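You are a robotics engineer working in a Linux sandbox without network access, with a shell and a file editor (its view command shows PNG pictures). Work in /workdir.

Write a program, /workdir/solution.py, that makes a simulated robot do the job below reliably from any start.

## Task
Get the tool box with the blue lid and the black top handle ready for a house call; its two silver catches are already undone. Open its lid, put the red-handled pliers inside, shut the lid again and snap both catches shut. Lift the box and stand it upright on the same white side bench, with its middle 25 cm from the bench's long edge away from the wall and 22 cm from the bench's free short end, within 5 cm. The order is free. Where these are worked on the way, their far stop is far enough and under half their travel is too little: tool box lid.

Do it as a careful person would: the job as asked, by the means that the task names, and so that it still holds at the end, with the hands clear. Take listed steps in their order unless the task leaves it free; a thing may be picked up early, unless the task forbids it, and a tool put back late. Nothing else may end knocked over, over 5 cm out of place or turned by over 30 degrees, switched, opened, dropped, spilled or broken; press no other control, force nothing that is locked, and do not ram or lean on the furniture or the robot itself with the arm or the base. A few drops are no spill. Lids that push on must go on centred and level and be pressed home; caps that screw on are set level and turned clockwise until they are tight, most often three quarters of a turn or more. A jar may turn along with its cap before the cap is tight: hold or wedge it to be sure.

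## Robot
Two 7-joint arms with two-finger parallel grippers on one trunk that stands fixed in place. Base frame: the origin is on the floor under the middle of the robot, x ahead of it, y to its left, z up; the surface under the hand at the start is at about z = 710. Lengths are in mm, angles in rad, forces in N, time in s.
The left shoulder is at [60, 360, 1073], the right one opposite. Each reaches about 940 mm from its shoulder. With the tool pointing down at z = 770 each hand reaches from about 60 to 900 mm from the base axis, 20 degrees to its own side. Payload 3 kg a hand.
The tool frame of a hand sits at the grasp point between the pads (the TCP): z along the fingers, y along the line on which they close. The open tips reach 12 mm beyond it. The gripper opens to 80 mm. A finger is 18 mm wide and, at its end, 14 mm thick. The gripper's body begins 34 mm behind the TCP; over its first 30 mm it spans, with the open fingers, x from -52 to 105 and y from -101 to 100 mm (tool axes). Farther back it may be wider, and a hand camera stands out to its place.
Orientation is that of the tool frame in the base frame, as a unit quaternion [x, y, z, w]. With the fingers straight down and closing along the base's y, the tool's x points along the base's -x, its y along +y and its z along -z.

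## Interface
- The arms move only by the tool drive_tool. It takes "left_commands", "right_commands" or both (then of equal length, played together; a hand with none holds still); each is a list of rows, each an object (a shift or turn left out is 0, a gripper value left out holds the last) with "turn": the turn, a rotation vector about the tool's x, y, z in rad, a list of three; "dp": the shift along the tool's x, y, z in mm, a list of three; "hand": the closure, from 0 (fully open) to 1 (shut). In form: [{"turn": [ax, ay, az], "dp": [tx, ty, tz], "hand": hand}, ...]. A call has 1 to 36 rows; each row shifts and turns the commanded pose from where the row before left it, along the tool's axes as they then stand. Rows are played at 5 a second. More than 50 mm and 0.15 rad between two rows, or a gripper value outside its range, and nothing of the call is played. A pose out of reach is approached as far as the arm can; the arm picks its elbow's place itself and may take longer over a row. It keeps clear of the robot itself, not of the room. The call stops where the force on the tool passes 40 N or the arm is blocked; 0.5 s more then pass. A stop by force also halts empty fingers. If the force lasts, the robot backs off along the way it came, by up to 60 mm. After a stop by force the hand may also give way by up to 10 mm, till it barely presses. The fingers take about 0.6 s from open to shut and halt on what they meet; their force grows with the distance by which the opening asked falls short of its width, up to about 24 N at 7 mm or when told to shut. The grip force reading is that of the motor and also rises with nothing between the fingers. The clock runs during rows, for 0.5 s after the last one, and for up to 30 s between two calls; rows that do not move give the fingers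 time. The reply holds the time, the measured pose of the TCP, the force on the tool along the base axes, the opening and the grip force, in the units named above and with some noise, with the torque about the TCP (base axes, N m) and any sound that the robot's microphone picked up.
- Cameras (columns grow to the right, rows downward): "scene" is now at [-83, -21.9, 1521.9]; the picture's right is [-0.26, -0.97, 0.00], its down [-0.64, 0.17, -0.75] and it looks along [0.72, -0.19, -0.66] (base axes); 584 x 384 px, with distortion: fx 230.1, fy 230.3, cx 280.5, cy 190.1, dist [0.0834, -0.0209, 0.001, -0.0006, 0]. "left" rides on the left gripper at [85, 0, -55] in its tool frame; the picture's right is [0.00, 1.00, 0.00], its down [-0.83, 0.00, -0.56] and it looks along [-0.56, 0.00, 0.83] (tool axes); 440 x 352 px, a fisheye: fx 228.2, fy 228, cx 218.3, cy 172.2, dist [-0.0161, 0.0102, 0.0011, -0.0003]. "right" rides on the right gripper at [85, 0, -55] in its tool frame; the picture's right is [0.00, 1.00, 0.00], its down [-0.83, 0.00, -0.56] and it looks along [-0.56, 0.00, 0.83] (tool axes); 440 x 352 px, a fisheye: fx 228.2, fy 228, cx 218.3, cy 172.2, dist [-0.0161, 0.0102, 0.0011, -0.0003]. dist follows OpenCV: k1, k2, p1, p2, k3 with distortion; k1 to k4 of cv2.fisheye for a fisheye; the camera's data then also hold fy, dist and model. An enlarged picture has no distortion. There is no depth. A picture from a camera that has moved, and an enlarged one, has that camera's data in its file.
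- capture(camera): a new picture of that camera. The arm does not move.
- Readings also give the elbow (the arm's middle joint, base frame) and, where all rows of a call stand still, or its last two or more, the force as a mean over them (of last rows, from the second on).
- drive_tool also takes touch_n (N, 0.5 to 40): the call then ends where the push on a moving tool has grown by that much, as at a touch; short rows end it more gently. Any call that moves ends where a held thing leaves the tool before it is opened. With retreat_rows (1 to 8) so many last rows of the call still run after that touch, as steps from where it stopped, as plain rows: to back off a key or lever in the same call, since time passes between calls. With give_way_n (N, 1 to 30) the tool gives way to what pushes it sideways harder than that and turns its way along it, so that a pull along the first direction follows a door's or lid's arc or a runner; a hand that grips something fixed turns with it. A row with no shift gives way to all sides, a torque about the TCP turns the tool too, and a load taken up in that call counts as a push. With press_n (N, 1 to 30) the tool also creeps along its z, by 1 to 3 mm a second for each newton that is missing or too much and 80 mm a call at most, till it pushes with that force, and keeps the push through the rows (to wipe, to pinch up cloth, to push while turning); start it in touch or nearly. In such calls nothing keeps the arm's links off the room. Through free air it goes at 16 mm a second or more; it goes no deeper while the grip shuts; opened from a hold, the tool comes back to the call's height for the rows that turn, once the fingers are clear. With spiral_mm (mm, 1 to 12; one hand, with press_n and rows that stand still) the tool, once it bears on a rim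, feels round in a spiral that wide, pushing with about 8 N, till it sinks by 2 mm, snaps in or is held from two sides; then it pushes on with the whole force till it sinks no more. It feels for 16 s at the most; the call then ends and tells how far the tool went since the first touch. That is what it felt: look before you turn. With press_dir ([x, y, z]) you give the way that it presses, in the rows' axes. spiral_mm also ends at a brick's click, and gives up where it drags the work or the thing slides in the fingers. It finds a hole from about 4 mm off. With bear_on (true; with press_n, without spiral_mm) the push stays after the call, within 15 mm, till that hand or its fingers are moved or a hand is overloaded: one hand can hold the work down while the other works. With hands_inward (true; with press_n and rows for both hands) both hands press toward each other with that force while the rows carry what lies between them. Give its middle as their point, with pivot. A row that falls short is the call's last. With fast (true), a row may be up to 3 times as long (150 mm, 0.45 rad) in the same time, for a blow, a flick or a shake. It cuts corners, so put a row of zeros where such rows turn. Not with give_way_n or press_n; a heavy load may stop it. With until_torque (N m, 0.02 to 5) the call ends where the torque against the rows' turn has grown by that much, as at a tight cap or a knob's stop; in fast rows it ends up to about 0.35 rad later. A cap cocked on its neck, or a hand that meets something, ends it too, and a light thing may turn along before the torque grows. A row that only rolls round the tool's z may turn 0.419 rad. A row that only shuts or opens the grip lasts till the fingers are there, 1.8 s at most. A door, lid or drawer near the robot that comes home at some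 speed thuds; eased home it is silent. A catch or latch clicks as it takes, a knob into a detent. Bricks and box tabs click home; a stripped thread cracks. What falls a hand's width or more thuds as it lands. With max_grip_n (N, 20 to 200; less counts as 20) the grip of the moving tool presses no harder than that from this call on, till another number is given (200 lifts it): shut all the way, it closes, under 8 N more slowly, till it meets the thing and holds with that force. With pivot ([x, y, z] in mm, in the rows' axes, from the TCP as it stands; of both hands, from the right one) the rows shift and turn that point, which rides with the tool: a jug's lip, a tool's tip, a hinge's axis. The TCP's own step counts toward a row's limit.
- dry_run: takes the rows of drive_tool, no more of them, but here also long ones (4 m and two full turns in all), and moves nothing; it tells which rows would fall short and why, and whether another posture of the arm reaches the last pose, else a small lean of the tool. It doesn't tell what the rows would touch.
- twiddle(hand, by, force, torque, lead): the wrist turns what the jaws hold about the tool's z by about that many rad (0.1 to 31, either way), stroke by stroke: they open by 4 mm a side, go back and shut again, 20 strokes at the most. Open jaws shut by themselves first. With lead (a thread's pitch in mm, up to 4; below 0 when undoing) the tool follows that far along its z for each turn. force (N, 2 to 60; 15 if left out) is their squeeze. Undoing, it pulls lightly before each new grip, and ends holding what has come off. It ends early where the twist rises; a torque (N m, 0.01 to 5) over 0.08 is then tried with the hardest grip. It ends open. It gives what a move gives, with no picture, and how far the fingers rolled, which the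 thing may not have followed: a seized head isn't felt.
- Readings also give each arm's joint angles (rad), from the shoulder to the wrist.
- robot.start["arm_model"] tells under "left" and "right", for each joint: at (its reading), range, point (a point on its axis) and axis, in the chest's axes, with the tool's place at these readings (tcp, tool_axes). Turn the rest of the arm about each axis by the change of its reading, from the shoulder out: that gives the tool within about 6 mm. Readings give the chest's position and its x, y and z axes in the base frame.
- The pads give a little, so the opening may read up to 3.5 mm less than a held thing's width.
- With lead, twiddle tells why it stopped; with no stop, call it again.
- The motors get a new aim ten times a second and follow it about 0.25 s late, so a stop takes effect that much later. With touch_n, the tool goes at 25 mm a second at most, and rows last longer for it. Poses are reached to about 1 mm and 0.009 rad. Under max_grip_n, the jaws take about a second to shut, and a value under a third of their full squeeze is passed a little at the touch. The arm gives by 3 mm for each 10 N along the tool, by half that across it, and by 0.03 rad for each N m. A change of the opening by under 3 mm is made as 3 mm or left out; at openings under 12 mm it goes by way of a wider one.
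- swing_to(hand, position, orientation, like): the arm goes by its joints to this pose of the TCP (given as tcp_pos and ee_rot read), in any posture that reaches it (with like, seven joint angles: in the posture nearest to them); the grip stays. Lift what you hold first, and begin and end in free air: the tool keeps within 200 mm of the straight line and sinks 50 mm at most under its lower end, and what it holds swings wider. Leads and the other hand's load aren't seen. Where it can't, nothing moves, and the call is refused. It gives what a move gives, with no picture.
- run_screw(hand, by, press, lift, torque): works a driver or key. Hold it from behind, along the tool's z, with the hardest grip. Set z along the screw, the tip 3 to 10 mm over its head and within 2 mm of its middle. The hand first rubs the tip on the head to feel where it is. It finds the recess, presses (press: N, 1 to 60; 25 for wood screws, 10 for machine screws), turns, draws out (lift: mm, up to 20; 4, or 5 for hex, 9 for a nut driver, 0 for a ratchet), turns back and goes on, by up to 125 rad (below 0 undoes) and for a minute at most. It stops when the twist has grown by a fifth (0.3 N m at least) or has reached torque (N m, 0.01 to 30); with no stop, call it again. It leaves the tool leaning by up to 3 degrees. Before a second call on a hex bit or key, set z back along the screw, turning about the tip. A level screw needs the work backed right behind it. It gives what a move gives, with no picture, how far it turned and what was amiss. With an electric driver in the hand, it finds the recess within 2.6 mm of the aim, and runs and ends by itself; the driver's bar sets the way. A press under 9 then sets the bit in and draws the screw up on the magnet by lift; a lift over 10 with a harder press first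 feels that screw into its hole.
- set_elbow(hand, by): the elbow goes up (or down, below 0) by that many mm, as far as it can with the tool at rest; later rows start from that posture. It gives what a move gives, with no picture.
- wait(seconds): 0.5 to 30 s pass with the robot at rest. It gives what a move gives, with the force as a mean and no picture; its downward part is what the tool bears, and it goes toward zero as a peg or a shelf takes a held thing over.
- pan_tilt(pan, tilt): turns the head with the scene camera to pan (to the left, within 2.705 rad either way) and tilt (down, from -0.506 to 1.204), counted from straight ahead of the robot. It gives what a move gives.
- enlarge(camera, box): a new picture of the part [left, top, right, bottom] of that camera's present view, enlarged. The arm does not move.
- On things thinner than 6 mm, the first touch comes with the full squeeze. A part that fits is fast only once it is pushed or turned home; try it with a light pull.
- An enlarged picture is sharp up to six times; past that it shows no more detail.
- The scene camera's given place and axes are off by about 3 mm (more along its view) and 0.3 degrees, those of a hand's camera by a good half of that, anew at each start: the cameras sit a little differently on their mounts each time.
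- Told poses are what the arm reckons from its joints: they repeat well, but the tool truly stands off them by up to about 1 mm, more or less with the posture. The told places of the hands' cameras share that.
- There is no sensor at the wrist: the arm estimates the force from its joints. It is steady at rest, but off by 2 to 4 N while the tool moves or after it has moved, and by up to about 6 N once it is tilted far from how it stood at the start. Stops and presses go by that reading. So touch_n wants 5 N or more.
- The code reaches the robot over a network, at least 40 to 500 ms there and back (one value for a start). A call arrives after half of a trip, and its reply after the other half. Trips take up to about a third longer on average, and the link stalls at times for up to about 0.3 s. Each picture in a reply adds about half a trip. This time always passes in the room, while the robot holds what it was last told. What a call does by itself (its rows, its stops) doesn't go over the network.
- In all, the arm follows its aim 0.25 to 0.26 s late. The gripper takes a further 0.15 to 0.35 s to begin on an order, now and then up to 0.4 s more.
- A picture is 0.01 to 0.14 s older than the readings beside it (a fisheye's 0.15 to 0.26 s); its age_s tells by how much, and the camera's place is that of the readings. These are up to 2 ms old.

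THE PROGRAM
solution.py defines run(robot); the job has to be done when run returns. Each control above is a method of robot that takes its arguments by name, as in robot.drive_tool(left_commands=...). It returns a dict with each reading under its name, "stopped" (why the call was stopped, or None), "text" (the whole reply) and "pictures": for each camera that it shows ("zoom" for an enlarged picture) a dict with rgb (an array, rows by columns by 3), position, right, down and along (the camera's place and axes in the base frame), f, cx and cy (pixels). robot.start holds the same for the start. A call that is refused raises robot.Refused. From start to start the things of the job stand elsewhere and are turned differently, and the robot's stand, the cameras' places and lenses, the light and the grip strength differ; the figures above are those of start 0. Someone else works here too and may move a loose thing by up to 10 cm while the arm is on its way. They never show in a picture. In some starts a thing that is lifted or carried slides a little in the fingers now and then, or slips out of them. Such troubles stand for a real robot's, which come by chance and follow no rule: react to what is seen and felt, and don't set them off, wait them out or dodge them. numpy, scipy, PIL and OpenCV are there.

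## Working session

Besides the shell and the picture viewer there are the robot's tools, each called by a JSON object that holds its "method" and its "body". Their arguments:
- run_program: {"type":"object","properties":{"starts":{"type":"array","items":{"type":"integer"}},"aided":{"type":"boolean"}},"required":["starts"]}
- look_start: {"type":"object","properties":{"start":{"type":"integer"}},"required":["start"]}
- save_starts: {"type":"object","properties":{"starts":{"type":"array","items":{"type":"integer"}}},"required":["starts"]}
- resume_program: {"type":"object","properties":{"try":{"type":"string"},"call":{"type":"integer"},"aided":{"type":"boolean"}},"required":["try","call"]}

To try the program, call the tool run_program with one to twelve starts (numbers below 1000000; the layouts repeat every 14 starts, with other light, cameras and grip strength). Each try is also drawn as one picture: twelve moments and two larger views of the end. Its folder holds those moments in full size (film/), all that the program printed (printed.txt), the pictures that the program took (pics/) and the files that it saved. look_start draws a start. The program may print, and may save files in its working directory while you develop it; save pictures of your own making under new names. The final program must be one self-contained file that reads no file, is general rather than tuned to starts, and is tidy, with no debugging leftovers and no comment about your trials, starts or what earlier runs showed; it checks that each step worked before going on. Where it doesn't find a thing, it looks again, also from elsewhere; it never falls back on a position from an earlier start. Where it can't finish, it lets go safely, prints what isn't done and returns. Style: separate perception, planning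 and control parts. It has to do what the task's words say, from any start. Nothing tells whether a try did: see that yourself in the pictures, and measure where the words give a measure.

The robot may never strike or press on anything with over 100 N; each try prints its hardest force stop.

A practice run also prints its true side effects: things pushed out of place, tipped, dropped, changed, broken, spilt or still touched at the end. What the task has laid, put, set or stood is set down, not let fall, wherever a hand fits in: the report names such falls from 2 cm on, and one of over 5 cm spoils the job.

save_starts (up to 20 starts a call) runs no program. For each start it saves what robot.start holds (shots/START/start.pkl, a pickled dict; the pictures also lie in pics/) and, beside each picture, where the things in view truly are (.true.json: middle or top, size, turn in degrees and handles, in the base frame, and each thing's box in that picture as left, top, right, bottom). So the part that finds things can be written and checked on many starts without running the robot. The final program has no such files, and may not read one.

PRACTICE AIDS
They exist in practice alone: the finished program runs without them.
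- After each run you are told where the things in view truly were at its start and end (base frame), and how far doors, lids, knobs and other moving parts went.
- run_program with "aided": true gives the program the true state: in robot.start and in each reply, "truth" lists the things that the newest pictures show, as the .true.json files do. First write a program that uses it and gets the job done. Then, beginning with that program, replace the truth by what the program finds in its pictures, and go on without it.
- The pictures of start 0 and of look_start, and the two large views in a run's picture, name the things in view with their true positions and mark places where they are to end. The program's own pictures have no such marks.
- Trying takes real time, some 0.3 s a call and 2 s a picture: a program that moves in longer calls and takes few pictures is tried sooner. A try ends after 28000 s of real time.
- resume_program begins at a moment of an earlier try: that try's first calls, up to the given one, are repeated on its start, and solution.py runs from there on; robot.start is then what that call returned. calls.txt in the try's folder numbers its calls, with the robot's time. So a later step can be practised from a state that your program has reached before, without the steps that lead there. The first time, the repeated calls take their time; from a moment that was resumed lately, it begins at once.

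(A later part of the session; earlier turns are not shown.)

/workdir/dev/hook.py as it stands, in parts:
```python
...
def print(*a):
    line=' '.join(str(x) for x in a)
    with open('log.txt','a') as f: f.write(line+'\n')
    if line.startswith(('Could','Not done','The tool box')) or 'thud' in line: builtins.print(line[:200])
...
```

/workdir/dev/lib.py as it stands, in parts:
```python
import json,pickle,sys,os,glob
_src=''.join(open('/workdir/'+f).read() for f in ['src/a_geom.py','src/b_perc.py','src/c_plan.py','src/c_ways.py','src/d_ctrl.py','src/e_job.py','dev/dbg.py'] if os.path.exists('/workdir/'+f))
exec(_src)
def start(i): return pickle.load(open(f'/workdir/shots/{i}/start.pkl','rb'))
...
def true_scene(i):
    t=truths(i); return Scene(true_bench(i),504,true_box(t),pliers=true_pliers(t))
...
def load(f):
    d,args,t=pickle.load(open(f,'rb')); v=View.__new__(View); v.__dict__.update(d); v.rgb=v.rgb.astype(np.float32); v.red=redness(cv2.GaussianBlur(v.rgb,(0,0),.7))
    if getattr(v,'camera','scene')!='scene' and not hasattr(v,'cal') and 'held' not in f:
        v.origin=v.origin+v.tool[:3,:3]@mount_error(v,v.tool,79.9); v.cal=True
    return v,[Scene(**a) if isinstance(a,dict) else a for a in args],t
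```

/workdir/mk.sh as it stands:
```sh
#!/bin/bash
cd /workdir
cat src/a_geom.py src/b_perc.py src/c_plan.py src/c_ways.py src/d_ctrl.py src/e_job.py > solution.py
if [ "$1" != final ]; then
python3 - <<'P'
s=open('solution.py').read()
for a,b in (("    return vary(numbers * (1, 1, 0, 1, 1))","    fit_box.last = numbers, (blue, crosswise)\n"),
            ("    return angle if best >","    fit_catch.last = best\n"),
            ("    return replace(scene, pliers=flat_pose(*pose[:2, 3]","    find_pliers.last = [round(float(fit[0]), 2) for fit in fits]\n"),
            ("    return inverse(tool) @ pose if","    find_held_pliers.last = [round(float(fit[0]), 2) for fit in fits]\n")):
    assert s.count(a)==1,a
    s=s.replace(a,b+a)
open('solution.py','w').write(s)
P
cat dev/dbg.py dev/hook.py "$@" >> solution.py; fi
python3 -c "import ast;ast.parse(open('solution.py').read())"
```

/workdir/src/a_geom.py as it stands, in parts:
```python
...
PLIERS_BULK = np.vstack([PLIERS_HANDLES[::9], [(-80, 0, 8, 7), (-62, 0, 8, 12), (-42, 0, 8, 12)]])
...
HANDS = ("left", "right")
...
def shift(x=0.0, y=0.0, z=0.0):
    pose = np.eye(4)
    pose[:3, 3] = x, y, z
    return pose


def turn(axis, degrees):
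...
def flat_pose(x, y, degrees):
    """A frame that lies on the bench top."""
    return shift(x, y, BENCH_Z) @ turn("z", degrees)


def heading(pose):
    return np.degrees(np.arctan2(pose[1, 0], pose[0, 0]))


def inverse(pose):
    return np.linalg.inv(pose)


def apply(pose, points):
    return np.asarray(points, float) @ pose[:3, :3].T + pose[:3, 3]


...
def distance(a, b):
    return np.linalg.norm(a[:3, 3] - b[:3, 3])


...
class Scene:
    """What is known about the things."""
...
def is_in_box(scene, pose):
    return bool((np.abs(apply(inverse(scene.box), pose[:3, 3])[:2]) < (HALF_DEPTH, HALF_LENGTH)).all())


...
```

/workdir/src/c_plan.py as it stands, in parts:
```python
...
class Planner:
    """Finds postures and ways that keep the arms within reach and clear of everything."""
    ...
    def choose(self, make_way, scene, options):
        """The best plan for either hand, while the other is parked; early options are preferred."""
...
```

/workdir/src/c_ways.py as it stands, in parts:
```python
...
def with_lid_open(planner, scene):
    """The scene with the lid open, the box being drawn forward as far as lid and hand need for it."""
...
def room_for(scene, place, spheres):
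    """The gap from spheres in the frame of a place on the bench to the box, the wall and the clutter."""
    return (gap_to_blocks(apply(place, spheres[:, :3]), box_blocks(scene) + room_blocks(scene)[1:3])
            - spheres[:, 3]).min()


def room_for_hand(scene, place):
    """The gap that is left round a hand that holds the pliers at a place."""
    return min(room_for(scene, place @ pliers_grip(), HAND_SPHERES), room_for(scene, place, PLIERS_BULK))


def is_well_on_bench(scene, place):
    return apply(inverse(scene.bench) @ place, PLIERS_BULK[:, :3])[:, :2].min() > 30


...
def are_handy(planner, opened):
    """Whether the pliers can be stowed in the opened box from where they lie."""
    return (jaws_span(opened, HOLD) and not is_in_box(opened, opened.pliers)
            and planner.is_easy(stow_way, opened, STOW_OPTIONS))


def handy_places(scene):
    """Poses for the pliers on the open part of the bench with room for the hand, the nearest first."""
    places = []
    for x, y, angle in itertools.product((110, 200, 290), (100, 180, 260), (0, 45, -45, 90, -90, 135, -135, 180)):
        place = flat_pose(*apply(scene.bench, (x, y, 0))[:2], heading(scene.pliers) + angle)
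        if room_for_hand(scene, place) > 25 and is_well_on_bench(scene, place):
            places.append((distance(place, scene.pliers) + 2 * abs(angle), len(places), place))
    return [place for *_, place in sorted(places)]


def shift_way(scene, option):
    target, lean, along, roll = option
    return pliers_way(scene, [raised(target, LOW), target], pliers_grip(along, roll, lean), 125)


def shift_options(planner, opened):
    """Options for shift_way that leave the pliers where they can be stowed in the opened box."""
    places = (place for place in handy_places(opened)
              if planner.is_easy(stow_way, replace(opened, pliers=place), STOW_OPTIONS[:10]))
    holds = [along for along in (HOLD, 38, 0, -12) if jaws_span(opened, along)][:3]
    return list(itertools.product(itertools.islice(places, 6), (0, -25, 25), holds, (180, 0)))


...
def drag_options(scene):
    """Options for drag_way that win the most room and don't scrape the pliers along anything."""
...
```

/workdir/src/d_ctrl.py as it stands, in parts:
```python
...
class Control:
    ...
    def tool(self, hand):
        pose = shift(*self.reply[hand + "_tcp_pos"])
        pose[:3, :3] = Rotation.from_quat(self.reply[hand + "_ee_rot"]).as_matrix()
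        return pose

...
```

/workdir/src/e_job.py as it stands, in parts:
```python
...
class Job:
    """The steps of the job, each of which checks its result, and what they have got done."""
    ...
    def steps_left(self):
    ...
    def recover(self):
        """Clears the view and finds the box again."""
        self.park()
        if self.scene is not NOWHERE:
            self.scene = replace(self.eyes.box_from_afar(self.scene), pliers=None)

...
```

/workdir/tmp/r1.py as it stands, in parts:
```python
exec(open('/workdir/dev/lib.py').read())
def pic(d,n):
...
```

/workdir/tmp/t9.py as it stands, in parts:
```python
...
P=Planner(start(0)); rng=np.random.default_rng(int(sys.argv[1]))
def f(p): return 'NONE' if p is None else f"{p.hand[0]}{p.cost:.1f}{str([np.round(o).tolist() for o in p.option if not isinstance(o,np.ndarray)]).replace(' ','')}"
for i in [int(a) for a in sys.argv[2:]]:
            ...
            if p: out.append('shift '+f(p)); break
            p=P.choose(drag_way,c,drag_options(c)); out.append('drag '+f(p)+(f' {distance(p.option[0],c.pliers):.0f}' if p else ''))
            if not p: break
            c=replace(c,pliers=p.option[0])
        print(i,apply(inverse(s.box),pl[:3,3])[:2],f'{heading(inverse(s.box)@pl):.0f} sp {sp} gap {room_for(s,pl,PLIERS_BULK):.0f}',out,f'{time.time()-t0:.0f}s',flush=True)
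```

```bash
cd /workdir && python3 - <<'P'
s=open('src/c_ways.py').read()
a=s.index("def handy_places(scene):"); b=s.index("def shift_way")
s=s[:a]+'''def handy_places(scene):
    """Poses for the pliers with room for the hand, where they are or elsewhere; near and roomy ones first."""
    grid = range(70, 320, 40)
    spots = [scene.pliers[:3, 3], *apply(scene.bench, list(itertools.product(grid, grid, [0])))]
    places = []
    for spot, angle in itertools.product(spots, range(-180, 180, 30)):
        place = flat_pose(*spot[:2], heading(scene.pliers) + angle)
        room, length = room_for_hand(scene, place), distance(place, scene.pliers)
        if room > 5 and (is_well_on_bench(scene, place) or length + abs(angle) < 1):
            places.append((length + 2 * abs(angle) - 8 * min(room, 35), len(places), place))
    return [place for *_, place in sorted(places)]


'''+s[b:]
open('src/c_ways.py','w').write(s)
P
cat > tmp/t10.py <<'P'
exec(open('/workdir/dev/lib.py').read())
P=Planner(start(0)); rng=np.random.default_rng(int(sys.argv[1])); N=int(sys.argv[2])
def f(p): return 'NONE' if p is None else f"{p.hand[0]}{p.cost:.1f}{str([np.round(o).tolist() for o in p.option if not isinstance(o,np.ndarray)]).replace(' ','')}"
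for i in [int(a) for a in sys.argv[3:]]:
    s=true_scene(i); o=with_lid_open(P,s)
    if distance(s.box,o.box)>1: o=replace(o,box=o.box@shift(6))
    first=not are_handy(P,o)
    base=o.pliers
    if first:
        p=P.choose(shift_way,s,shift_options(P,o)); shifted=p.option[0]
    n=0
    while n<N:
        early=first and rng.random()<.6
        stage=s if early else o
        base=s.pliers if early or not first else shifted
        a=rng.uniform(0,360); r=rng.uniform(30,100)
        pl=shift(*r*turn('z',a)[:3,0])@base@turn('z',rng.uniform(-60,60))
        if room_for(stage,pl,PLIERS_BULK)<2 or is_in_box(stage,pl) or apply(inverse(s.bench),pl[:3,3])[:2].min()<40: continue
        n+=1; t0=time.time(); sp=rng.choice([0,14,26,26]); out=[]
        c=replace(stage,pliers=pl,spread=sp)
        for k in range(5):
            oo=replace(o,pliers=c.pliers,spread=c.spread)
            if are_handy(P,oo): out.append('handy'); break
            so=shift_options(P,oo)
            p=P.choose(shift_way,c,so)
            if p: out.append('shift '+f(p)+f' {distance(p.option[0],c.pliers):.0f}mm {heading(inverse(c.pliers)@p.option[0]):.0f}deg room {room_for_hand(oo,p.option[0]):.0f}'); break
            p=P.choose(drag_way,c,drag_options(c)); out.append(f'({len(so)}) drag '+f(p)+(f' {distance(p.option[0],c.pliers):.0f}' if p else ''))
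            if not p: break
            c=replace(c,pliers=p.option[0])
        print(i,'shut' if early else 'open',apply(inverse(stage.box),pl[:3,3])[:2],f'{heading(inverse(s.box)@pl):.0f} sp {sp} gap {room_for(stage,pl,PLIERS_BULK):.0f}',out,f'{time.time()-t0:.0f}s',flush=True)
P
export OMP_NUM_THREADS=1 OPENBLAS_NUM_THREADS=1
(python3 tmp/t10.py 1 6 3 12 6 0 1 2 4 > tmp/a.txt 2>&1 &) ; timeout 560 python3 tmp/t10.py 2 6 8 11 10 5 7 9 13 > tmp/b.txt 2>&1; cat tmp/a.txt tmp/b.txt
```

```text
3 open [157.  223.1] 105 sp 14 gap 39 ['shift l0.7[25,24.0,180] 0mm -30deg room 13'] 4s
3 open [155.3 293.1] 94 sp 26 gap 55 ['shift l0.4[0,-12,180] 0mm -0deg room 42'] 2s
3 open [160.2 272.7] 109 sp 26 gap 69 ['shift l0.4[25,-12,180] 0mm -0deg room 42'] 2s
3 open [168.9 281.1] 112 sp 0 gap 83 ['handy'] 0s
3 open [229.  288.1] 74 sp 14 gap 100 ['handy'] 0s
3 open [228.1 274.9] 129 sp 26 gap 121 ['shift l0.2[0,-12,180] 0mm 0deg room 45'] 2s
12 open [213.1 421.5] -165 sp 14 gap 179 ['handy'] 0s
12 open [307.3 407.4] 93 sp 0 gap 240 ['handy'] 0s
12 open [196.  409.6] 180 sp 26 gap 184 ['shift l0.3[0,-12,180] 0mm -0deg room 123'] 2s
12 open [227.5 394.2] 95 sp 0 gap 170 ['handy'] 0s
12 open [176.4 398.6] -170 sp 14 gap 158 ['handy'] 0s
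12 open [280.2 342.9] 163 sp 14 gap 170 ['handy'] 0s
6 open [152.9 287. ] 45 sp 26 gap 24 ['shift l0.6[25,-12,180] 24mm -0deg room 45'] 2s
6 open [123.  287.6] 55 sp 26 gap 15 ['shift l1.0[0,-12,0] 21mm -0deg room 34'] 3s
6 open [182.2 370.7] -49 sp 14 gap 147 ['handy'] 0s
6 open [ 28.9 328. ] 54 sp 26 gap 56 ['shift l0.4[0,-12,180] 0mm -0deg room 54'] 2s
6 open [158.3 274.5] -44 sp 26 gap 70 ['shift l0.6[-25,-12,0] 34mm -30deg room 36'] 2s
6 open [126.7 295.9] -14 sp 26 gap 76 ['shift r2.7[-25,-12,0] 53mm 0deg room 49'] 4s
0 open [-66.7 308.6] 109 sp 26 gap 26 ['shift r0.4[0,-12,0] 0mm 30deg room 43'] 3s
0 open [-132.1  387.1] 174 sp 14 gap 98 ['handy'] 1s
0 shut [-181.4  255.3] 139 sp 14 gap 14 ['shift r0.7[0,24.0,180] 118mm 0deg room 56'] 10s
0 shut [-204.   339.8] 124 sp 0 gap 45 ['handy'] 1s
0 shut [-71.8 305.1] 163 sp 0 gap 75 ['handy'] 1s
0 shut [-82.1 257. ] -135 sp 26 gap 4 ['(36) drag r1.2[407.0,-35] 100', 'shift r0.5[0,-12,180] 53mm -30deg room 56'] 35s
1 open [300.5 -83. ] 38 sp 26 gap 104 ['shift l0.2[0,-12,180] 0mm -0deg room 79'] 2s
1 open [229.4 -76.7] 7 sp 26 gap 43 ['shift r0.7[0,-12,0] 33mm 0deg room 34'] 2s
1 open [ 189.  -133.3] -27 sp 14 gap 11 ['shift l1.1[0,24.0,0] 75mm 0deg room 36'] 5s
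1 open [291.6 -99.5] -35 sp 0 gap 105 ['handy'] 0s
1 open [ 219.1 -103.1] -17 sp 26 gap 36 ['shift r1.6[0,-12,0] 49mm -0deg room 40'] 4s
1 open [ 310.7 -124.1] -16 sp 26 gap 100 ['shift l0.3[0,-12,180] 0mm 0deg room 81'] 2s
2 open [465.8 -90.8] -6 sp 0 gap 240 ['handy'] 0s
2 open [455.5 -52.4] 31 sp 26 gap 240 ['shift l0.2[0,-12,180] 0mm -0deg room 231'] 2s
2 open [402.9  44.7] 87 sp 26 gap 202 ['shift l0.2[0,-12,180] 0mm -0deg room 155'] 2s
2 open [447.2  34.8] 7 sp 14 gap 234 ['handy'] 0s
2 open [419.1  38.5] 72 sp 0 gap 207 ['handy'] 0s
2 open [474.   28.3] 24 sp 26 gap 248 ['shift l0.3[0,-12,180] 0mm -0deg room 197'] 2s
4 open [257.2 -89.6] -83 sp 14 gap 106 ['handy'] 0s
4 open [300.6 -37.2] -3 sp 0 gap 112 ['handy'] 0s
4 open [334.1 -18.4] -10 sp 0 gap 148 ['handy'] 0s
4 open [ 217.3 -107.9] -68 sp 26 gap 75 ['(36) drag l0.6[[-42.0,0.0,12.0],32.0,-35] 100', 'shift r0.3[0,-12,180] 0mm 0deg room 35'] 6s
4 open [270.9  34. ] -25 sp 26 gap 82 ['shift l0.4[0,-12,180] 0mm -0deg room 55'] 2s
4 open [181.1 -72. ] -30 sp 0 gap 5 ['shift l0.9[25,24.0,180] 47mm -0deg room 34'] 4s
8 open [289.6 -92.9] -8 sp 26 gap 85 ['shift l0.3[0,-12,180] 0mm -0deg room 59'] 2s
8 open [ 292.8 -134.6] 37 sp 14 gap 113 ['handy'] 0s
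8 open [ 259.9 -162. ] 27 sp 26 gap 81 ['shift l0.2[0,-12,180] 0mm 0deg room 57'] 2s
8 open [285.7 -76.7] 96 sp 26 gap 132 ['shift l0.2[0,-12,180] 0mm -0deg room 41'] 2s
8 shut [ 248.5 -136.4] -2 sp 26 gap 62 ['shift r0.4[0,-12,0] 94mm -0deg room 65'] 2s
8 open [339.4 -88.7] 63 sp 0 gap 164 ['handy'] 0s
11 shut [307.3 -76.6] 147 sp 0 gap 109 ['shift l0.3[0,24.0,180] 66mm -0deg room 35'] 4s
11 open [349.  -46.4] 104 sp 14 gap 184 ['handy'] 0s
11 open [ 246.2 -105. ] 70 sp 14 gap 96 ['handy'] 0s
11 shut [306.5  -2.8] 152 sp 0 gap 120 ['handy'] 0s
11 open [ 267.4 -138.1] 115 sp 0 gap 91 ['handy'] 0s
11 shut [213.8 -49.7] 66 sp 26 gap 64 ['shift r0.9[25,-12,180] 144mm 0deg room 62'] 2s
10 open [ 460.6 -169.1] -62 sp 26 gap 274 ['shift l0.4[0,-12,180] 0mm -0deg room 245'] 2s
10 open [ 362.3 -154.2] -5 sp 26 gap 144 ['shift l0.3[0,-12,180] 0mm -0deg room 134'] 2s
10 open [ 488.3 -166. ] 48 sp 26 gap 305 ['shift l0.2[0,-12,180] 0mm -0deg room 269'] 2s
10 open [ 492.6 -186.9] -3 sp 26 gap 271 ['shift l0.3[0,-12,180] 0mm -0deg room 267'] 2s
10 open [ 398.6 -125.3] 19 sp 26 gap 181 ['shift l0.3[0,-12,180] 0mm -0deg room 170'] 2s
10 open [ 379.1 -138.8] 47 sp 26 gap 195 ['shift l0.2[0,-12,180] 0mm -0deg room 164'] 2s
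5 open [-170.3  413.4] -153 sp 14 gap 33 ['handy'] 3s
5 open [-181.3  410.3] 178 sp 0 gap 15 ['shift r0.6[0,0,180] 89mm 0deg room 87'] 8s
5 open [-203.9  365. ] -151 sp 0 gap 13 ['shift r1.4[-25,0,0] 111mm 0deg room 80'] 12s
5 open [-93.5 384. ] -126 sp 0 gap 104 ['handy'] 2s
5 open [-181.9  368.6] -164 sp 26 gap 26 ['shift r0.2[0,-12,180] 89mm 0deg room 79'] 10s
5 open [-92.  345.4] -155 sp 14 gap 101 ['handy'] 2s
7 open [174.7 269.2] -137 sp 26 gap 23 ['shift l0.3[0,-12,180] 0mm -0deg room 23'] 3s
7 open [185.2 245.7] -108 sp 26 gap 35 ['shift r0.3[0,-12,180] 43mm 0deg room 56'] 3s
7 open [115.2 277.7] -67 sp 14 gap 17 ['shift l0.7[0,-12,0] 52mm -30deg room 30'] 5s
7 open [212.1 318.9] -132 sp 0 gap 78 ['handy'] 0s
7 open [198.  327.1] -132 sp 0 gap 75 ['handy'] 0s
7 open [190.1 187. ] -49 sp 14 gap 48 ['(108) drag l0.6[[-42.0,0.0,12.0],412.0,-35] 140', 'handy'] 10s
9 open [-24.7 339. ] -65 sp 14 gap 51 ['handy'] 0s
9 open [-88.4 320.4] -38 sp 26 gap 48 ['shift r0.3[0,-12,180] 53mm -0deg room 69'] 4s
9 open [-52.8 358.5] -61 sp 14 gap 71 ['handy'] 0s
9 open [-144.8  330.3] -20 sp 26 gap 77 ['shift r0.4[0,-12,180] 73mm -0deg room 65'] 21s
9 open [-119.   348.2] -77 sp 26 gap 62 ['shift r0.4[0,-12,180] 42mm 0deg room 83'] 18s
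9 open [-13.2 360. ] 6 sp 14 gap 136 ['handy'] 0s
13 open [339.4 -20.8] 175 sp 0 gap 139 ['handy'] 0s
13 open [402.5  58.9] -161 sp 14 gap 149 ['shift r0.2[0,24.0,180] 38mm -0deg room 152'] 23s
13 open [363.7 -10.2] 101 sp 26 gap 184 ['shift r0.3[0,-12,180] 0mm -0deg room 138'] 4s
13 open [395.1   6.5] -172 sp 26 gap 189 ['shift r0.2[0,-12,180] 0mm 0deg room 158'] 3s
13 open [490.3  17.2] 126 sp 14 gap 144 ['shift r0.3[0,24.0,180] 85mm 0deg room 170'] 25s
13 open [374.6 -39.6] -177 sp 26 gap 160 ['shift r0.2[0,-12,180] 0mm -0deg room 158'] 3s
```

{"method": "save_starts", "body": {"starts": [213]}}

```text
shots/213: start.pkl, pics/000_scene.true.json, pics/000_right.true.json, pics/000_left.true.json
```

```bash
cd /workdir && cat > dev/x35.py <<'P'

_run=run
def run(robot):
    st=pickle.load(open('/workdir/shots/213/start.pkl','rb'))
    now=dict(robot.start); robot.start=st
    job=Job(robot); c=job.control; c.reply.update(now); c.aim={h:c.tool(h) for h in HANDS}
    job.scene=Scene(flat_pose(282.2,-71,-45),516,flat_pose(737,-20,136),lid=105)
    job.scene=replace(job.scene,box=flat_pose(737,-20,BOXH))
    job.recover()
    attempts=Counter()
    while steps := job.steps_left():
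        name, step = steps[0]
        attempts[name] += 1
        if attempts[name] > 4 or name=='snap the left catch':
            print("Not done:", ", ".join(name for name, _ in steps)); return
        try: step()
        except Failed as failure:
            print(f"Could not {name}: {failure}")
            with suppress(Failed): job.recover()
P
python3 - <<'P'
exec(open('/workdir/dev/lib.py').read())
h=heading(true_scene(3).box); print(h)
open('/workdir/dev/x35.py','a').write(f'BOXH={h:.1f}\n')
P
./mk.sh dev/x35.py
```

```text
135.72522429905925
```

{"method": "resume_program", "body": {"try": "043_start213", "call": 58, "aided": true}}

```text
start 213: the program ran to its end; ended at 252 s after 66 calls; force stops 0; side effects: field box was dragged, not carried; picture: runs/045_start213/film.png
truly, at the start (base frame, mm): tool box lid middle [779.0, -61.0, 874.0], turned to -0.0 degrees (shut 0.0, open 105.0); pliers middle [417.0, -51.0, 718.0], turned 70.0 degrees; tool box middle [779.0, -60.0, 771.0], turned -134.0 degrees; left tool box catch middle [766.0, 108.0, 796.0], turned to 90.0 degrees (shut 0.0, open 90.0); right tool box catch middle [610.0, -52.0, 796.0], turned to 90.0 degrees (shut 0.0, open 90.0); white side bench top [636.0, 0.0, 710.0], turned -135.0 degrees
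truly, at the end (base frame, mm): tool box lid middle [739.0, -23.0, 874.0], turned to -0.0 degrees (shut 0.0, open 105.0); pliers middle [736.0, -29.0, 722.0], turned -43.0 degrees; tool box middle [738.0, -23.0, 771.0], turned -134.0 degrees; left tool box catch middle [723.0, 146.0, 796.0], turned to 90.0 degrees (shut 0.0, open 90.0); right tool box catch middle [569.0, -16.0, 796.0], turned to 90.0 degrees (shut 0.0, open 90.0); white side bench top [636.0, 0.0, 710.0], turned -135.0 degrees; portable television middle [865.0, -253.0, 835.0], turned -135.0 degrees
truly, parts that move: tool box lid turns from 0 (shut) to 105 (open) degrees: -0 at the start, -0 to 105 on the way, -0 at the end; left tool box catch turns from 0 (shut) to 90 (open) degrees: 90 at the start, 90 to 90 on the way, 90 at the end; right tool box catch turns from 0 (shut) to 90 (open) degrees: 90 at the start, 90 to 90 on the way, 90 at the end
Not done: snap the left catch, snap the right catch, carry the box to its place
```

```bash
cd /workdir && cat runs/045_start213/log.txt | cut -c1-200; ./mk.sh final
```

```text
 #2 scene box [1.0, 0.99] dz 2.6 lid 104.9 prior 2.1,0.7,-0.7deg fit 2.3,-0.4,0.2deg true lid 105.0
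 #4 scene pliers [0.97, 0.33] 0.9,-9.2,-11.6deg at [203.4 213.5] 126 spread 23
[123] plan right 0.5 [0, 0, 0]
 #5 right pliers [0.96, 0.33] 1.6,-9.8,-11.4deg at [203.3 214.5] 126 spread 23
  gap 49.5 gf 40.2
 #6 right pliers [0.95, 0.52] 2.7,-0.1,0.1deg at [225.5 197.7] 96 spread 0
[151] plan left 1.8 [0, 0, 'none']
 #7 left pliers [0.9, 0.5] 4.3,1.4,1.1deg at [223.8 199.1] 97 spread -0
  gap 53.1 gf 39.5
 #8 held [0.81, 0.81, 0.49] (array([-1.3,  1.6,  4.1]), array([-0. ,  4.6, -0.8])) true tilt 0
 #9 held [0.78, 0.78, 0.54] (array([-0.9,  0.7,  1.2]), array([-0. ,  2.6, -0.1])) true tilt 1
  [203] drive_tool ['stopped in row 11 (left hand): the force on the tool changed by as much as was asked; the commanded pose now l'] {'l': 53.1, 'r': 79.5}
 #10 in box -0.16451612903225807 {'name': 'pliers', 'centre': [735.0, -26.0, 722.0], 'size': [173.0, 40.0, 16.0], 'yaw': -43.0, 'tilt': 1, 'foot_top_z': [712.0, 731.0], 'handles': [[711.0, 7.0, 721.0]
[210] plan right 0.7 [(25, 30), 180, 150]
 #11 right box [1.0, 1.0] dz -1.1 lid 104.6 prior 2.3,-0.4,0.2deg fit -0.2,1.3,0.0deg true lid 105.0
  gap 69.9 gf 39.8
 #12 right box [0.98, 0.96] dz -0.3 lid 0.0 prior 2.6,-0.2,0.0deg fit 0.9,0.9,0.1deg true lid -0.0
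Not done: snap the left catch, snap the right catch, carry the box to its place
```

{"method": "run_program", "body": {"starts": [217,218,219,220,221,222,223,227,236,230], "aided": false}}

```text
start 217: the program ran to its end; ended at 316 s after 144 calls; force stops 0; side effects: none; picture: runs/046_start217/film.png
truly, at the start (base frame, mm): tool box lid middle [744.0, 55.0, 874.0], turned to -0.0 degrees (shut 0.0, open 105.0); pliers middle [446.0, 12.0, 718.0], turned -141.0 degrees; tool box middle [743.0, 55.0, 771.0], turned -128.0 degrees; left tool box catch middle [713.0, 222.0, 796.0], turned to 90.0 degrees (shut 0.0, open 90.0); right tool box catch middle [574.0, 46.0, 796.0], turned to 90.0 degrees (shut 0.0, open 90.0)
truly, at the end (base frame, mm): tool box lid middle [614.0, -48.0, 874.0], turned to -0.0 degrees (shut 0.0, open 105.0); tool box middle [613.0, -48.0, 771.0], turned -135.0 degrees; left tool box catch middle [617.0, 106.0, 828.0], turned to 0.0 degrees (shut 0.0, open 90.0); right tool box catch middle [459.0, -52.0, 828.0], turned to 0.0 degrees (shut 0.0, open 90.0)
truly, parts that move: tool box lid turns from 0 (shut) to 105 (open) degrees: -0 at the start, -0 to 105 on the way, -0 at the end; left tool box catch turns from 0 (shut) to 90 (open) degrees: 90 at the start, -0 to 90 on the way, 0 at the end; right tool box catch turns from 0 (shut) to 90 (open) degrees: 90 at the start, -0 to 90 on the way, 0 at the end
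The tool box is packed, latched and in its place.

start 218: the program ran to its end; ended at 475 s after 395 calls; force stops 0; side effects: pliers on the floor; field box was dragged, not carried; picture: runs/046_start218/film.png
truly, at the start (base frame, mm): tool box lid middle [839.0, 160.0, 874.0], turned to -0.0 degrees (shut 0.0, open 105.0); pliers middle [590.0, 117.0, 718.0], turned 90.0 degrees; tool box middle [838.0, 160.0, 771.0], turned -45.0 degrees; left tool box catch middle [669.0, 149.0, 796.0], turned to 90.0 degrees (shut 0.0, open 90.0); right tool box catch middle [828.0, -9.0, 796.0], turned to 90.0 degrees (shut 0.0, open 90.0); white side bench top [601.0, -35.0, 710.0], turned -135.0 degrees
truly, at the end (base frame, mm): tool box lid middle [934.0, 254.0, 926.0], turned to 105.0 degrees (shut 0.0, open 105.0); pliers middle [276.0, 8.0, 33.0], turned 126.0 degrees; tool box middle [813.0, 133.0, 771.0], turned -45.0 degrees; left tool box catch middle [644.0, 122.0, 796.0], turned to 90.0 degrees (shut 0.0, open 90.0); right tool box catch middle [802.0, -36.0, 796.0], turned to 90.0 degrees (shut 0.0, open 90.0); white side bench top [601.0, -35.0, 710.0], turned -135.0 degrees
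truly, parts that move: tool box lid turns from 0 (shut) to 105 (open) degrees: -0 at the start, -0 to 105 on the way, 105 at the end; left tool box catch turns from 0 (shut) to 90 (open) degrees: 90 at the start, 90 to 90 on the way, 90 at the end; right tool box catch turns from 0 (shut) to 90 (open) degrees: 90 at the start, 90 to 90 on the way, 90 at the end
Could not put the pliers in: stopped in row 18 (left hand): the held thing left the tool; the commanded pose is now the measured one
Could not find the pliers: the pliers were not found
Could not find the pliers: the pliers were not found
Could not find the pliers: the pliers were not found
Could not find the pliers: the pliers were not found
Could not find the pliers: the pliers were not found
Could not find the pliers: the pliers were not found
Could not find the pliers: the pliers were not found
Could not find the pliers: the pliers were not found
Could not find the pliers: the pliers were not found
Could not find the pliers: the pliers were not found
Could not find the pliers: the pliers were not found
Not done: find the pliers, put the pliers in, shut the lid, snap the left catch, snap the right catch, carry the box to its place

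start 219: the program ran to its end; ended at 287 s after 123 calls; force stops 0; side effects: none; picture: runs/046_start219/film.png
truly, at the start (base frame, mm): tool box lid middle [745.0, 93.0, 874.0], turned to -0.0 degrees (shut 0.0, open 105.0); pliers middle [472.0, -192.0, 718.0], turned -104.0 degrees; tool box middle [745.0, 94.0, 771.0], turned -146.0 degrees; left tool box catch middle [766.0, 261.0, 796.0], turned to 90.0 degrees (shut 0.0, open 90.0); right tool box catch middle [581.0, 136.0, 796.0], turned to 90.0 degrees (shut 0.0, open 90.0); white side bench top [601.0, -35.0, 710.0], turned -135.0 degrees
truly, at the end (base frame, mm): tool box lid middle [574.0, -85.0, 874.0], turned to -0.0 degrees (shut 0.0, open 105.0); tool box middle [574.0, -84.0, 771.0], turned -136.0 degrees; left tool box catch middle [580.0, 70.0, 828.0], turned to 0.0 degrees (shut 0.0, open 90.0); right tool box catch middle [419.0, -86.0, 828.0], turned to 0.0 degrees (shut 0.0, open 90.0)
truly, parts that move: tool box lid turns from 0 (shut) to 105 (open) degrees: -0 at the start, -0 to 105 on the way, -0 at the end; left tool box catch turns from 0 (shut) to 90 (open) degrees: 90 at the start, -0 to 90 on the way, 0 at the end; right tool box catch turns from 0 (shut) to 90 (open) degrees: 90 at the start, -0 to 90 on the way, 0 at the end
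The tool box is packed, latched and in its place.

start 220: the program ran to its end; ended at 301 s after 151 calls; force stops 0; side effects: none; picture: runs/046_start220/film.png
truly, at the start (base frame, mm): tool box lid middle [823.0, 144.0, 874.0], turned to -0.0 degrees (shut 0.0, open 105.0); pliers middle [402.0, -55.0, 718.0], turned 41.0 degrees; tool box middle [822.0, 143.0, 771.0], turned -45.0 degrees; left tool box catch middle [653.0, 133.0, 796.0], turned to 90.0 degrees (shut 0.0, open 90.0); right tool box catch middle [811.0, -26.0, 796.0], turned to 90.0 degrees (shut 0.0, open 90.0); white side bench top [601.0, -35.0, 710.0], turned -135.0 degrees
truly, at the end (base frame, mm): tool box lid middle [581.0, -85.0, 874.0], turned to -0.0 degrees (shut 0.0, open 105.0); tool box middle [581.0, -85.0, 771.0], turned -45.0 degrees; left tool box catch middle [426.0, -80.0, 828.0], turned to 0.0 degrees (shut 0.0, open 90.0); right tool box catch middle [584.0, -240.0, 828.0], turned to 0.0 degrees (shut 0.0, open 90.0); white side bench top [601.0, -35.0, 710.0], turned -135.0 degrees
truly, parts that move: tool box lid turns from 0 (shut) to 105 (open) degrees: -0 at the start, -0 to 105 on the way, -0 at the end; left tool box catch turns from 0 (shut) to 90 (open) degrees: 90 at the start, -0 to 90 on the way, 0 at the end; right tool box catch turns from 0 (shut) to 90 (open) degrees: 90 at the start, -0 to 90 on the way, 0 at the end
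The tool box is packed, latched and in its place.

start 221: the program ran to its end; ended at 122 s after 106 calls; force stops 0; side effects: none; picture: runs/046_start221/film.png
truly, at the start (base frame, mm): tool box lid middle [878.0, 200.0, 874.0], turned to -0.0 degrees (shut 0.0, open 105.0); pliers middle [688.0, 52.0, 718.0], turned 149.0 degrees; tool box middle [878.0, 199.0, 771.0], turned -45.0 degrees; left tool box catch middle [709.0, 189.0, 796.0], turned to 90.0 degrees (shut 0.0, open 90.0); right tool box catch middle [867.0, 30.0, 796.0], turned to 90.0 degrees (shut 0.0, open 90.0); white side bench top [601.0, -35.0, 710.0], turned -135.0 degrees
truly, at the end (base frame, mm): tool box lid middle [878.0, 200.0, 874.0], turned to -0.0 degrees (shut 0.0, open 105.0); pliers middle [688.0, 52.0, 718.0], turned 149.0 degrees; tool box middle [878.0, 199.0, 771.0], turned -45.0 degrees; left tool box catch middle [709.0, 189.0, 796.0], turned to 90.0 degrees (shut 0.0, open 90.0); right tool box catch middle [867.0, 30.0, 796.0], turned to 90.0 degrees (shut 0.0, open 90.0); white side bench top [601.0, -35.0, 710.0], turned -135.0 degrees
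truly, parts that move: tool box lid turns from 0 (shut) to 105 (open) degrees: -0 at the start, -0 to -0 on the way, -0 at the end; left tool box catch turns from 0 (shut) to 90 (open) degrees: 90 at the start, 90 to 90 on the way, 90 at the end; right tool box catch turns from 0 (shut) to 90 (open) degrees: 90 at the start, 90 to 90 on the way, 90 at the end
Could not open the lid: there is no room for the lid to open
Could not open the lid: there is no room for the lid to open
Could not open the lid: there is no room for the lid to open
Could not open the lid: there is no room for the lid to open
Could not open the lid: there is no room for the lid to open
Could not open the lid: there is no room for the lid to open
Could not open the lid: there is no room for the lid to open
Could not open the lid: there is no room for the lid to open
Could not open the lid: there is no room for the lid to open
Could not open the lid: there is no room for the lid to open
Could not open the lid: there is no room for the lid to open
Could not open the lid: there is no room for the lid to open
Not done: find the pliers, open the lid, put the pliers in, shut the lid, snap the left catch, snap the right catch, carry the box to its place

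start 222: the program ran to its end; ended at 287 s after 136 calls; force stops 0; side effects: none; picture: runs/046_start222/film.png
truly, at the start (base frame, mm): tool box lid middle [818.0, 25.0, 874.0], turned to -0.0 degrees (shut 0.0, open 105.0); pliers middle [352.0, -116.0, 718.0], turned 114.0 degrees; tool box middle [817.0, 26.0, 771.0], turned -121.0 degrees; left tool box catch middle [766.0, 187.0, 796.0], turned to 90.0 degrees (shut 0.0, open 90.0); right tool box catch middle [651.0, -5.0, 796.0], turned to 90.0 degrees (shut 0.0, open 90.0); white side bench top [566.0, -71.0, 710.0], turned -135.0 degrees
truly, at the end (base frame, mm): tool box lid middle [549.0, -120.0, 874.0], turned to -0.0 degrees (shut 0.0, open 105.0); tool box middle [549.0, -119.0, 771.0], turned -135.0 degrees; left tool box catch middle [552.0, 35.0, 828.0], turned to 0.0 degrees (shut 0.0, open 90.0); right tool box catch middle [394.0, -124.0, 828.0], turned to 0.0 degrees (shut 0.0, open 90.0)
truly, parts that move: tool box lid turns from 0 (shut) to 105 (open) degrees: -0 at the start, -0 to 105 on the way, -0 at the end; left tool box catch turns from 0 (shut) to 90 (open) degrees: 90 at the start, -0 to 90 on the way, 0 at the end; right tool box catch turns from 0 (shut) to 90 (open) degrees: 90 at the start, -0 to 90 on the way, 0 at the end
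The tool box is packed, latched and in its place.

start 223: the program ran to its end; ended at 277 s after 136 calls; force stops 0; side effects: none; picture: runs/046_start223/film.png
truly, at the start (base frame, mm): tool box lid middle [767.0, 105.0, 874.0], turned to -0.0 degrees (shut 0.0, open 105.0); pliers middle [527.0, -210.0, 718.0], turned -150.0 degrees; tool box middle [766.0, 104.0, 771.0], turned -33.0 degrees; left tool box catch middle [603.0, 59.0, 796.0], turned to 90.0 degrees (shut 0.0, open 90.0); right tool box catch middle [791.0, -63.0, 796.0], turned to 90.0 degrees (shut 0.0, open 90.0); white side bench top [636.0, -71.0, 710.0], turned -135.0 degrees
truly, at the end (base frame, mm): tool box lid middle [616.0, -131.0, 874.0], turned to -0.0 degrees (shut 0.0, open 105.0); tool box middle [615.0, -132.0, 771.0], turned -45.0 degrees; left tool box catch middle [461.0, -127.0, 828.0], turned to 0.0 degrees (shut 0.0, open 90.0); right tool box catch middle [618.0, -286.0, 828.0], turned to 0.0 degrees (shut 0.0, open 90.0); white side bench top [636.0, -71.0, 710.0], turned -135.0 degrees
truly, parts that move: tool box lid turns from 0 (shut) to 105 (open) degrees: -0 at the start, -0 to 105 on the way, -0 at the end; left tool box catch turns from 0 (shut) to 90 (open) degrees: 90 at the start, -0 to 90 on the way, 0 at the end; right tool box catch turns from 0 (shut) to 90 (open) degrees: 90 at the start, -0 to 90 on the way, 0 at the end
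The tool box is packed, latched and in its place.

start 227: the program ran to its end; ended at 319 s after 148 calls; force stops 0; side effects: none; picture: runs/046_start227/film.png
truly, at the start (base frame, mm): tool box lid middle [779.0, -61.0, 874.0], turned to -0.0 degrees (shut 0.0, open 105.0); pliers middle [417.0, -51.0, 718.0], turned 70.0 degrees; tool box middle [779.0, -60.0, 771.0], turned -134.0 degrees; left tool box catch middle [766.0, 108.0, 796.0], turned to 90.0 degrees (shut 0.0, open 90.0); right tool box catch middle [610.0, -52.0, 796.0], turned to 90.0 degrees (shut 0.0, open 90.0); white side bench top [636.0, 0.0, 710.0], turned -135.0 degrees
truly, at the end (base frame, mm): tool box lid middle [617.0, -46.0, 874.0], turned to -0.0 degrees (shut 0.0, open 105.0); tool box middle [617.0, -45.0, 771.0], turned -135.0 degrees; left tool box catch middle [620.0, 109.0, 828.0], turned to 0.0 degrees (shut 0.0, open 90.0); right tool box catch middle [463.0, -50.0, 828.0], turned to 0.0 degrees (shut 0.0, open 90.0); white side bench top [636.0, 0.0, 710.0], turned -135.0 degrees
truly, parts that move: tool box lid turns from 0 (shut) to 105 (open) degrees: -0 at the start, -0 to 103.9 on the way, -0 at the end; left tool box catch turns from 0 (shut) to 90 (open) degrees: 90 at the start, -0 to 90 on the way, 0 at the end; right tool box catch turns from 0 (shut) to 90 (open) degrees: 90 at the start, -0 to 90 on the way, 0 at the end
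The tool box is packed, latched and in its place.

start 236: the program ran to its end; ended at 357 s after 177 calls; force stops 0; side effects: none; picture: runs/046_start236/film.png
truly, at the start (base frame, mm): tool box lid middle [818.0, 25.0, 874.0], turned to -0.0 degrees (shut 0.0, open 105.0); pliers middle [352.0, -116.0, 718.0], turned 114.0 degrees; tool box middle [817.0, 26.0, 771.0], turned -121.0 degrees; left tool box catch middle [766.0, 187.0, 796.0], turned to 90.0 degrees (shut 0.0, open 90.0); right tool box catch middle [651.0, -5.0, 796.0], turned to 90.0 degrees (shut 0.0, open 90.0); white side bench top [566.0, -71.0, 710.0], turned -135.0 degrees
truly, at the end (base frame, mm): tool box lid middle [543.0, -115.0, 874.0], turned to -0.0 degrees (shut 0.0, open 105.0); tool box middle [542.0, -115.0, 771.0], turned -135.0 degrees; left tool box catch middle [547.0, 40.0, 828.0], turned to 0.0 degrees (shut 0.0, open 90.0); right tool box catch middle [388.0, -118.0, 828.0], turned to 0.0 degrees (shut 0.0, open 90.0); white side bench top [566.0, -71.0, 710.0], turned -135.0 degrees
truly, parts that move: tool box lid turns from 0 (shut) to 105 (open) degrees: -0 at the start, -0 to 105 on the way, -0 at the end; left tool box catch turns from 0 (shut) to 90 (open) degrees: 90 at the start, -0 to 90 on the way, 0 at the end; right tool box catch turns from 0 (shut) to 90 (open) degrees: 90 at the start, -0 to 90 on the way, 0 at the end
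Could not put the pliers in: stopped in row 21 (left hand): the held thing left the tool; the commanded pose is now the measured one
The tool box is packed, latched and in its place.

start 230: the program ran to its end; ended at 379 s after 193 calls; force stops 0; side effects: none; picture: runs/046_start230/film.png
truly, at the start (base frame, mm): tool box lid middle [751.0, -14.0, 874.0], turned to -0.0 degrees (shut 0.0, open 105.0); pliers middle [403.0, -176.0, 718.0], turned -36.0 degrees; tool box middle [751.0, -14.0, 771.0], turned -134.0 degrees; left tool box catch middle [737.0, 155.0, 796.0], turned to 90.0 degrees (shut 0.0, open 90.0); right tool box catch middle [581.0, -6.0, 796.0], turned to 90.0 degrees (shut 0.0, open 90.0); white side bench top [601.0, -35.0, 710.0], turned -135.0 degrees; portable television middle [830.0, -288.0, 835.0], turned -135.0 degrees
truly, at the end (base frame, mm): tool box lid middle [571.0, -84.0, 874.0], turned to -0.0 degrees (shut 0.0, open 105.0); tool box middle [571.0, -83.0, 771.0], turned -135.0 degrees; left tool box catch middle [576.0, 71.0, 828.0], turned to 0.0 degrees (shut 0.0, open 90.0); right tool box catch middle [416.0, -86.0, 828.0], turned to 0.0 degrees (shut 0.0, open 90.0); white side bench top [601.0, -35.0, 710.0], turned -135.0 degrees
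truly, parts that move: tool box lid turns from 0 (shut) to 105 (open) degrees: -0 at the start, -0 to 105 on the way, -0 at the end; left tool box catch turns from 0 (shut) to 90 (open) degrees: 90 at the start, -0 to 90 on the way, 0 at the end; right tool box catch turns from 0 (shut) to 90 (open) degrees: 90 at the start, -0 to 90 on the way, 0 at the end
Could not put the pliers in: stopped in row 6 (left hand): the held thing left the tool; the commanded pose is now the measured one
Could not put the pliers in: stopped in row 5 (left hand): the held thing left the tool; the commanded pose is now the measured one
The tool box is packed, latched and in its place.
```

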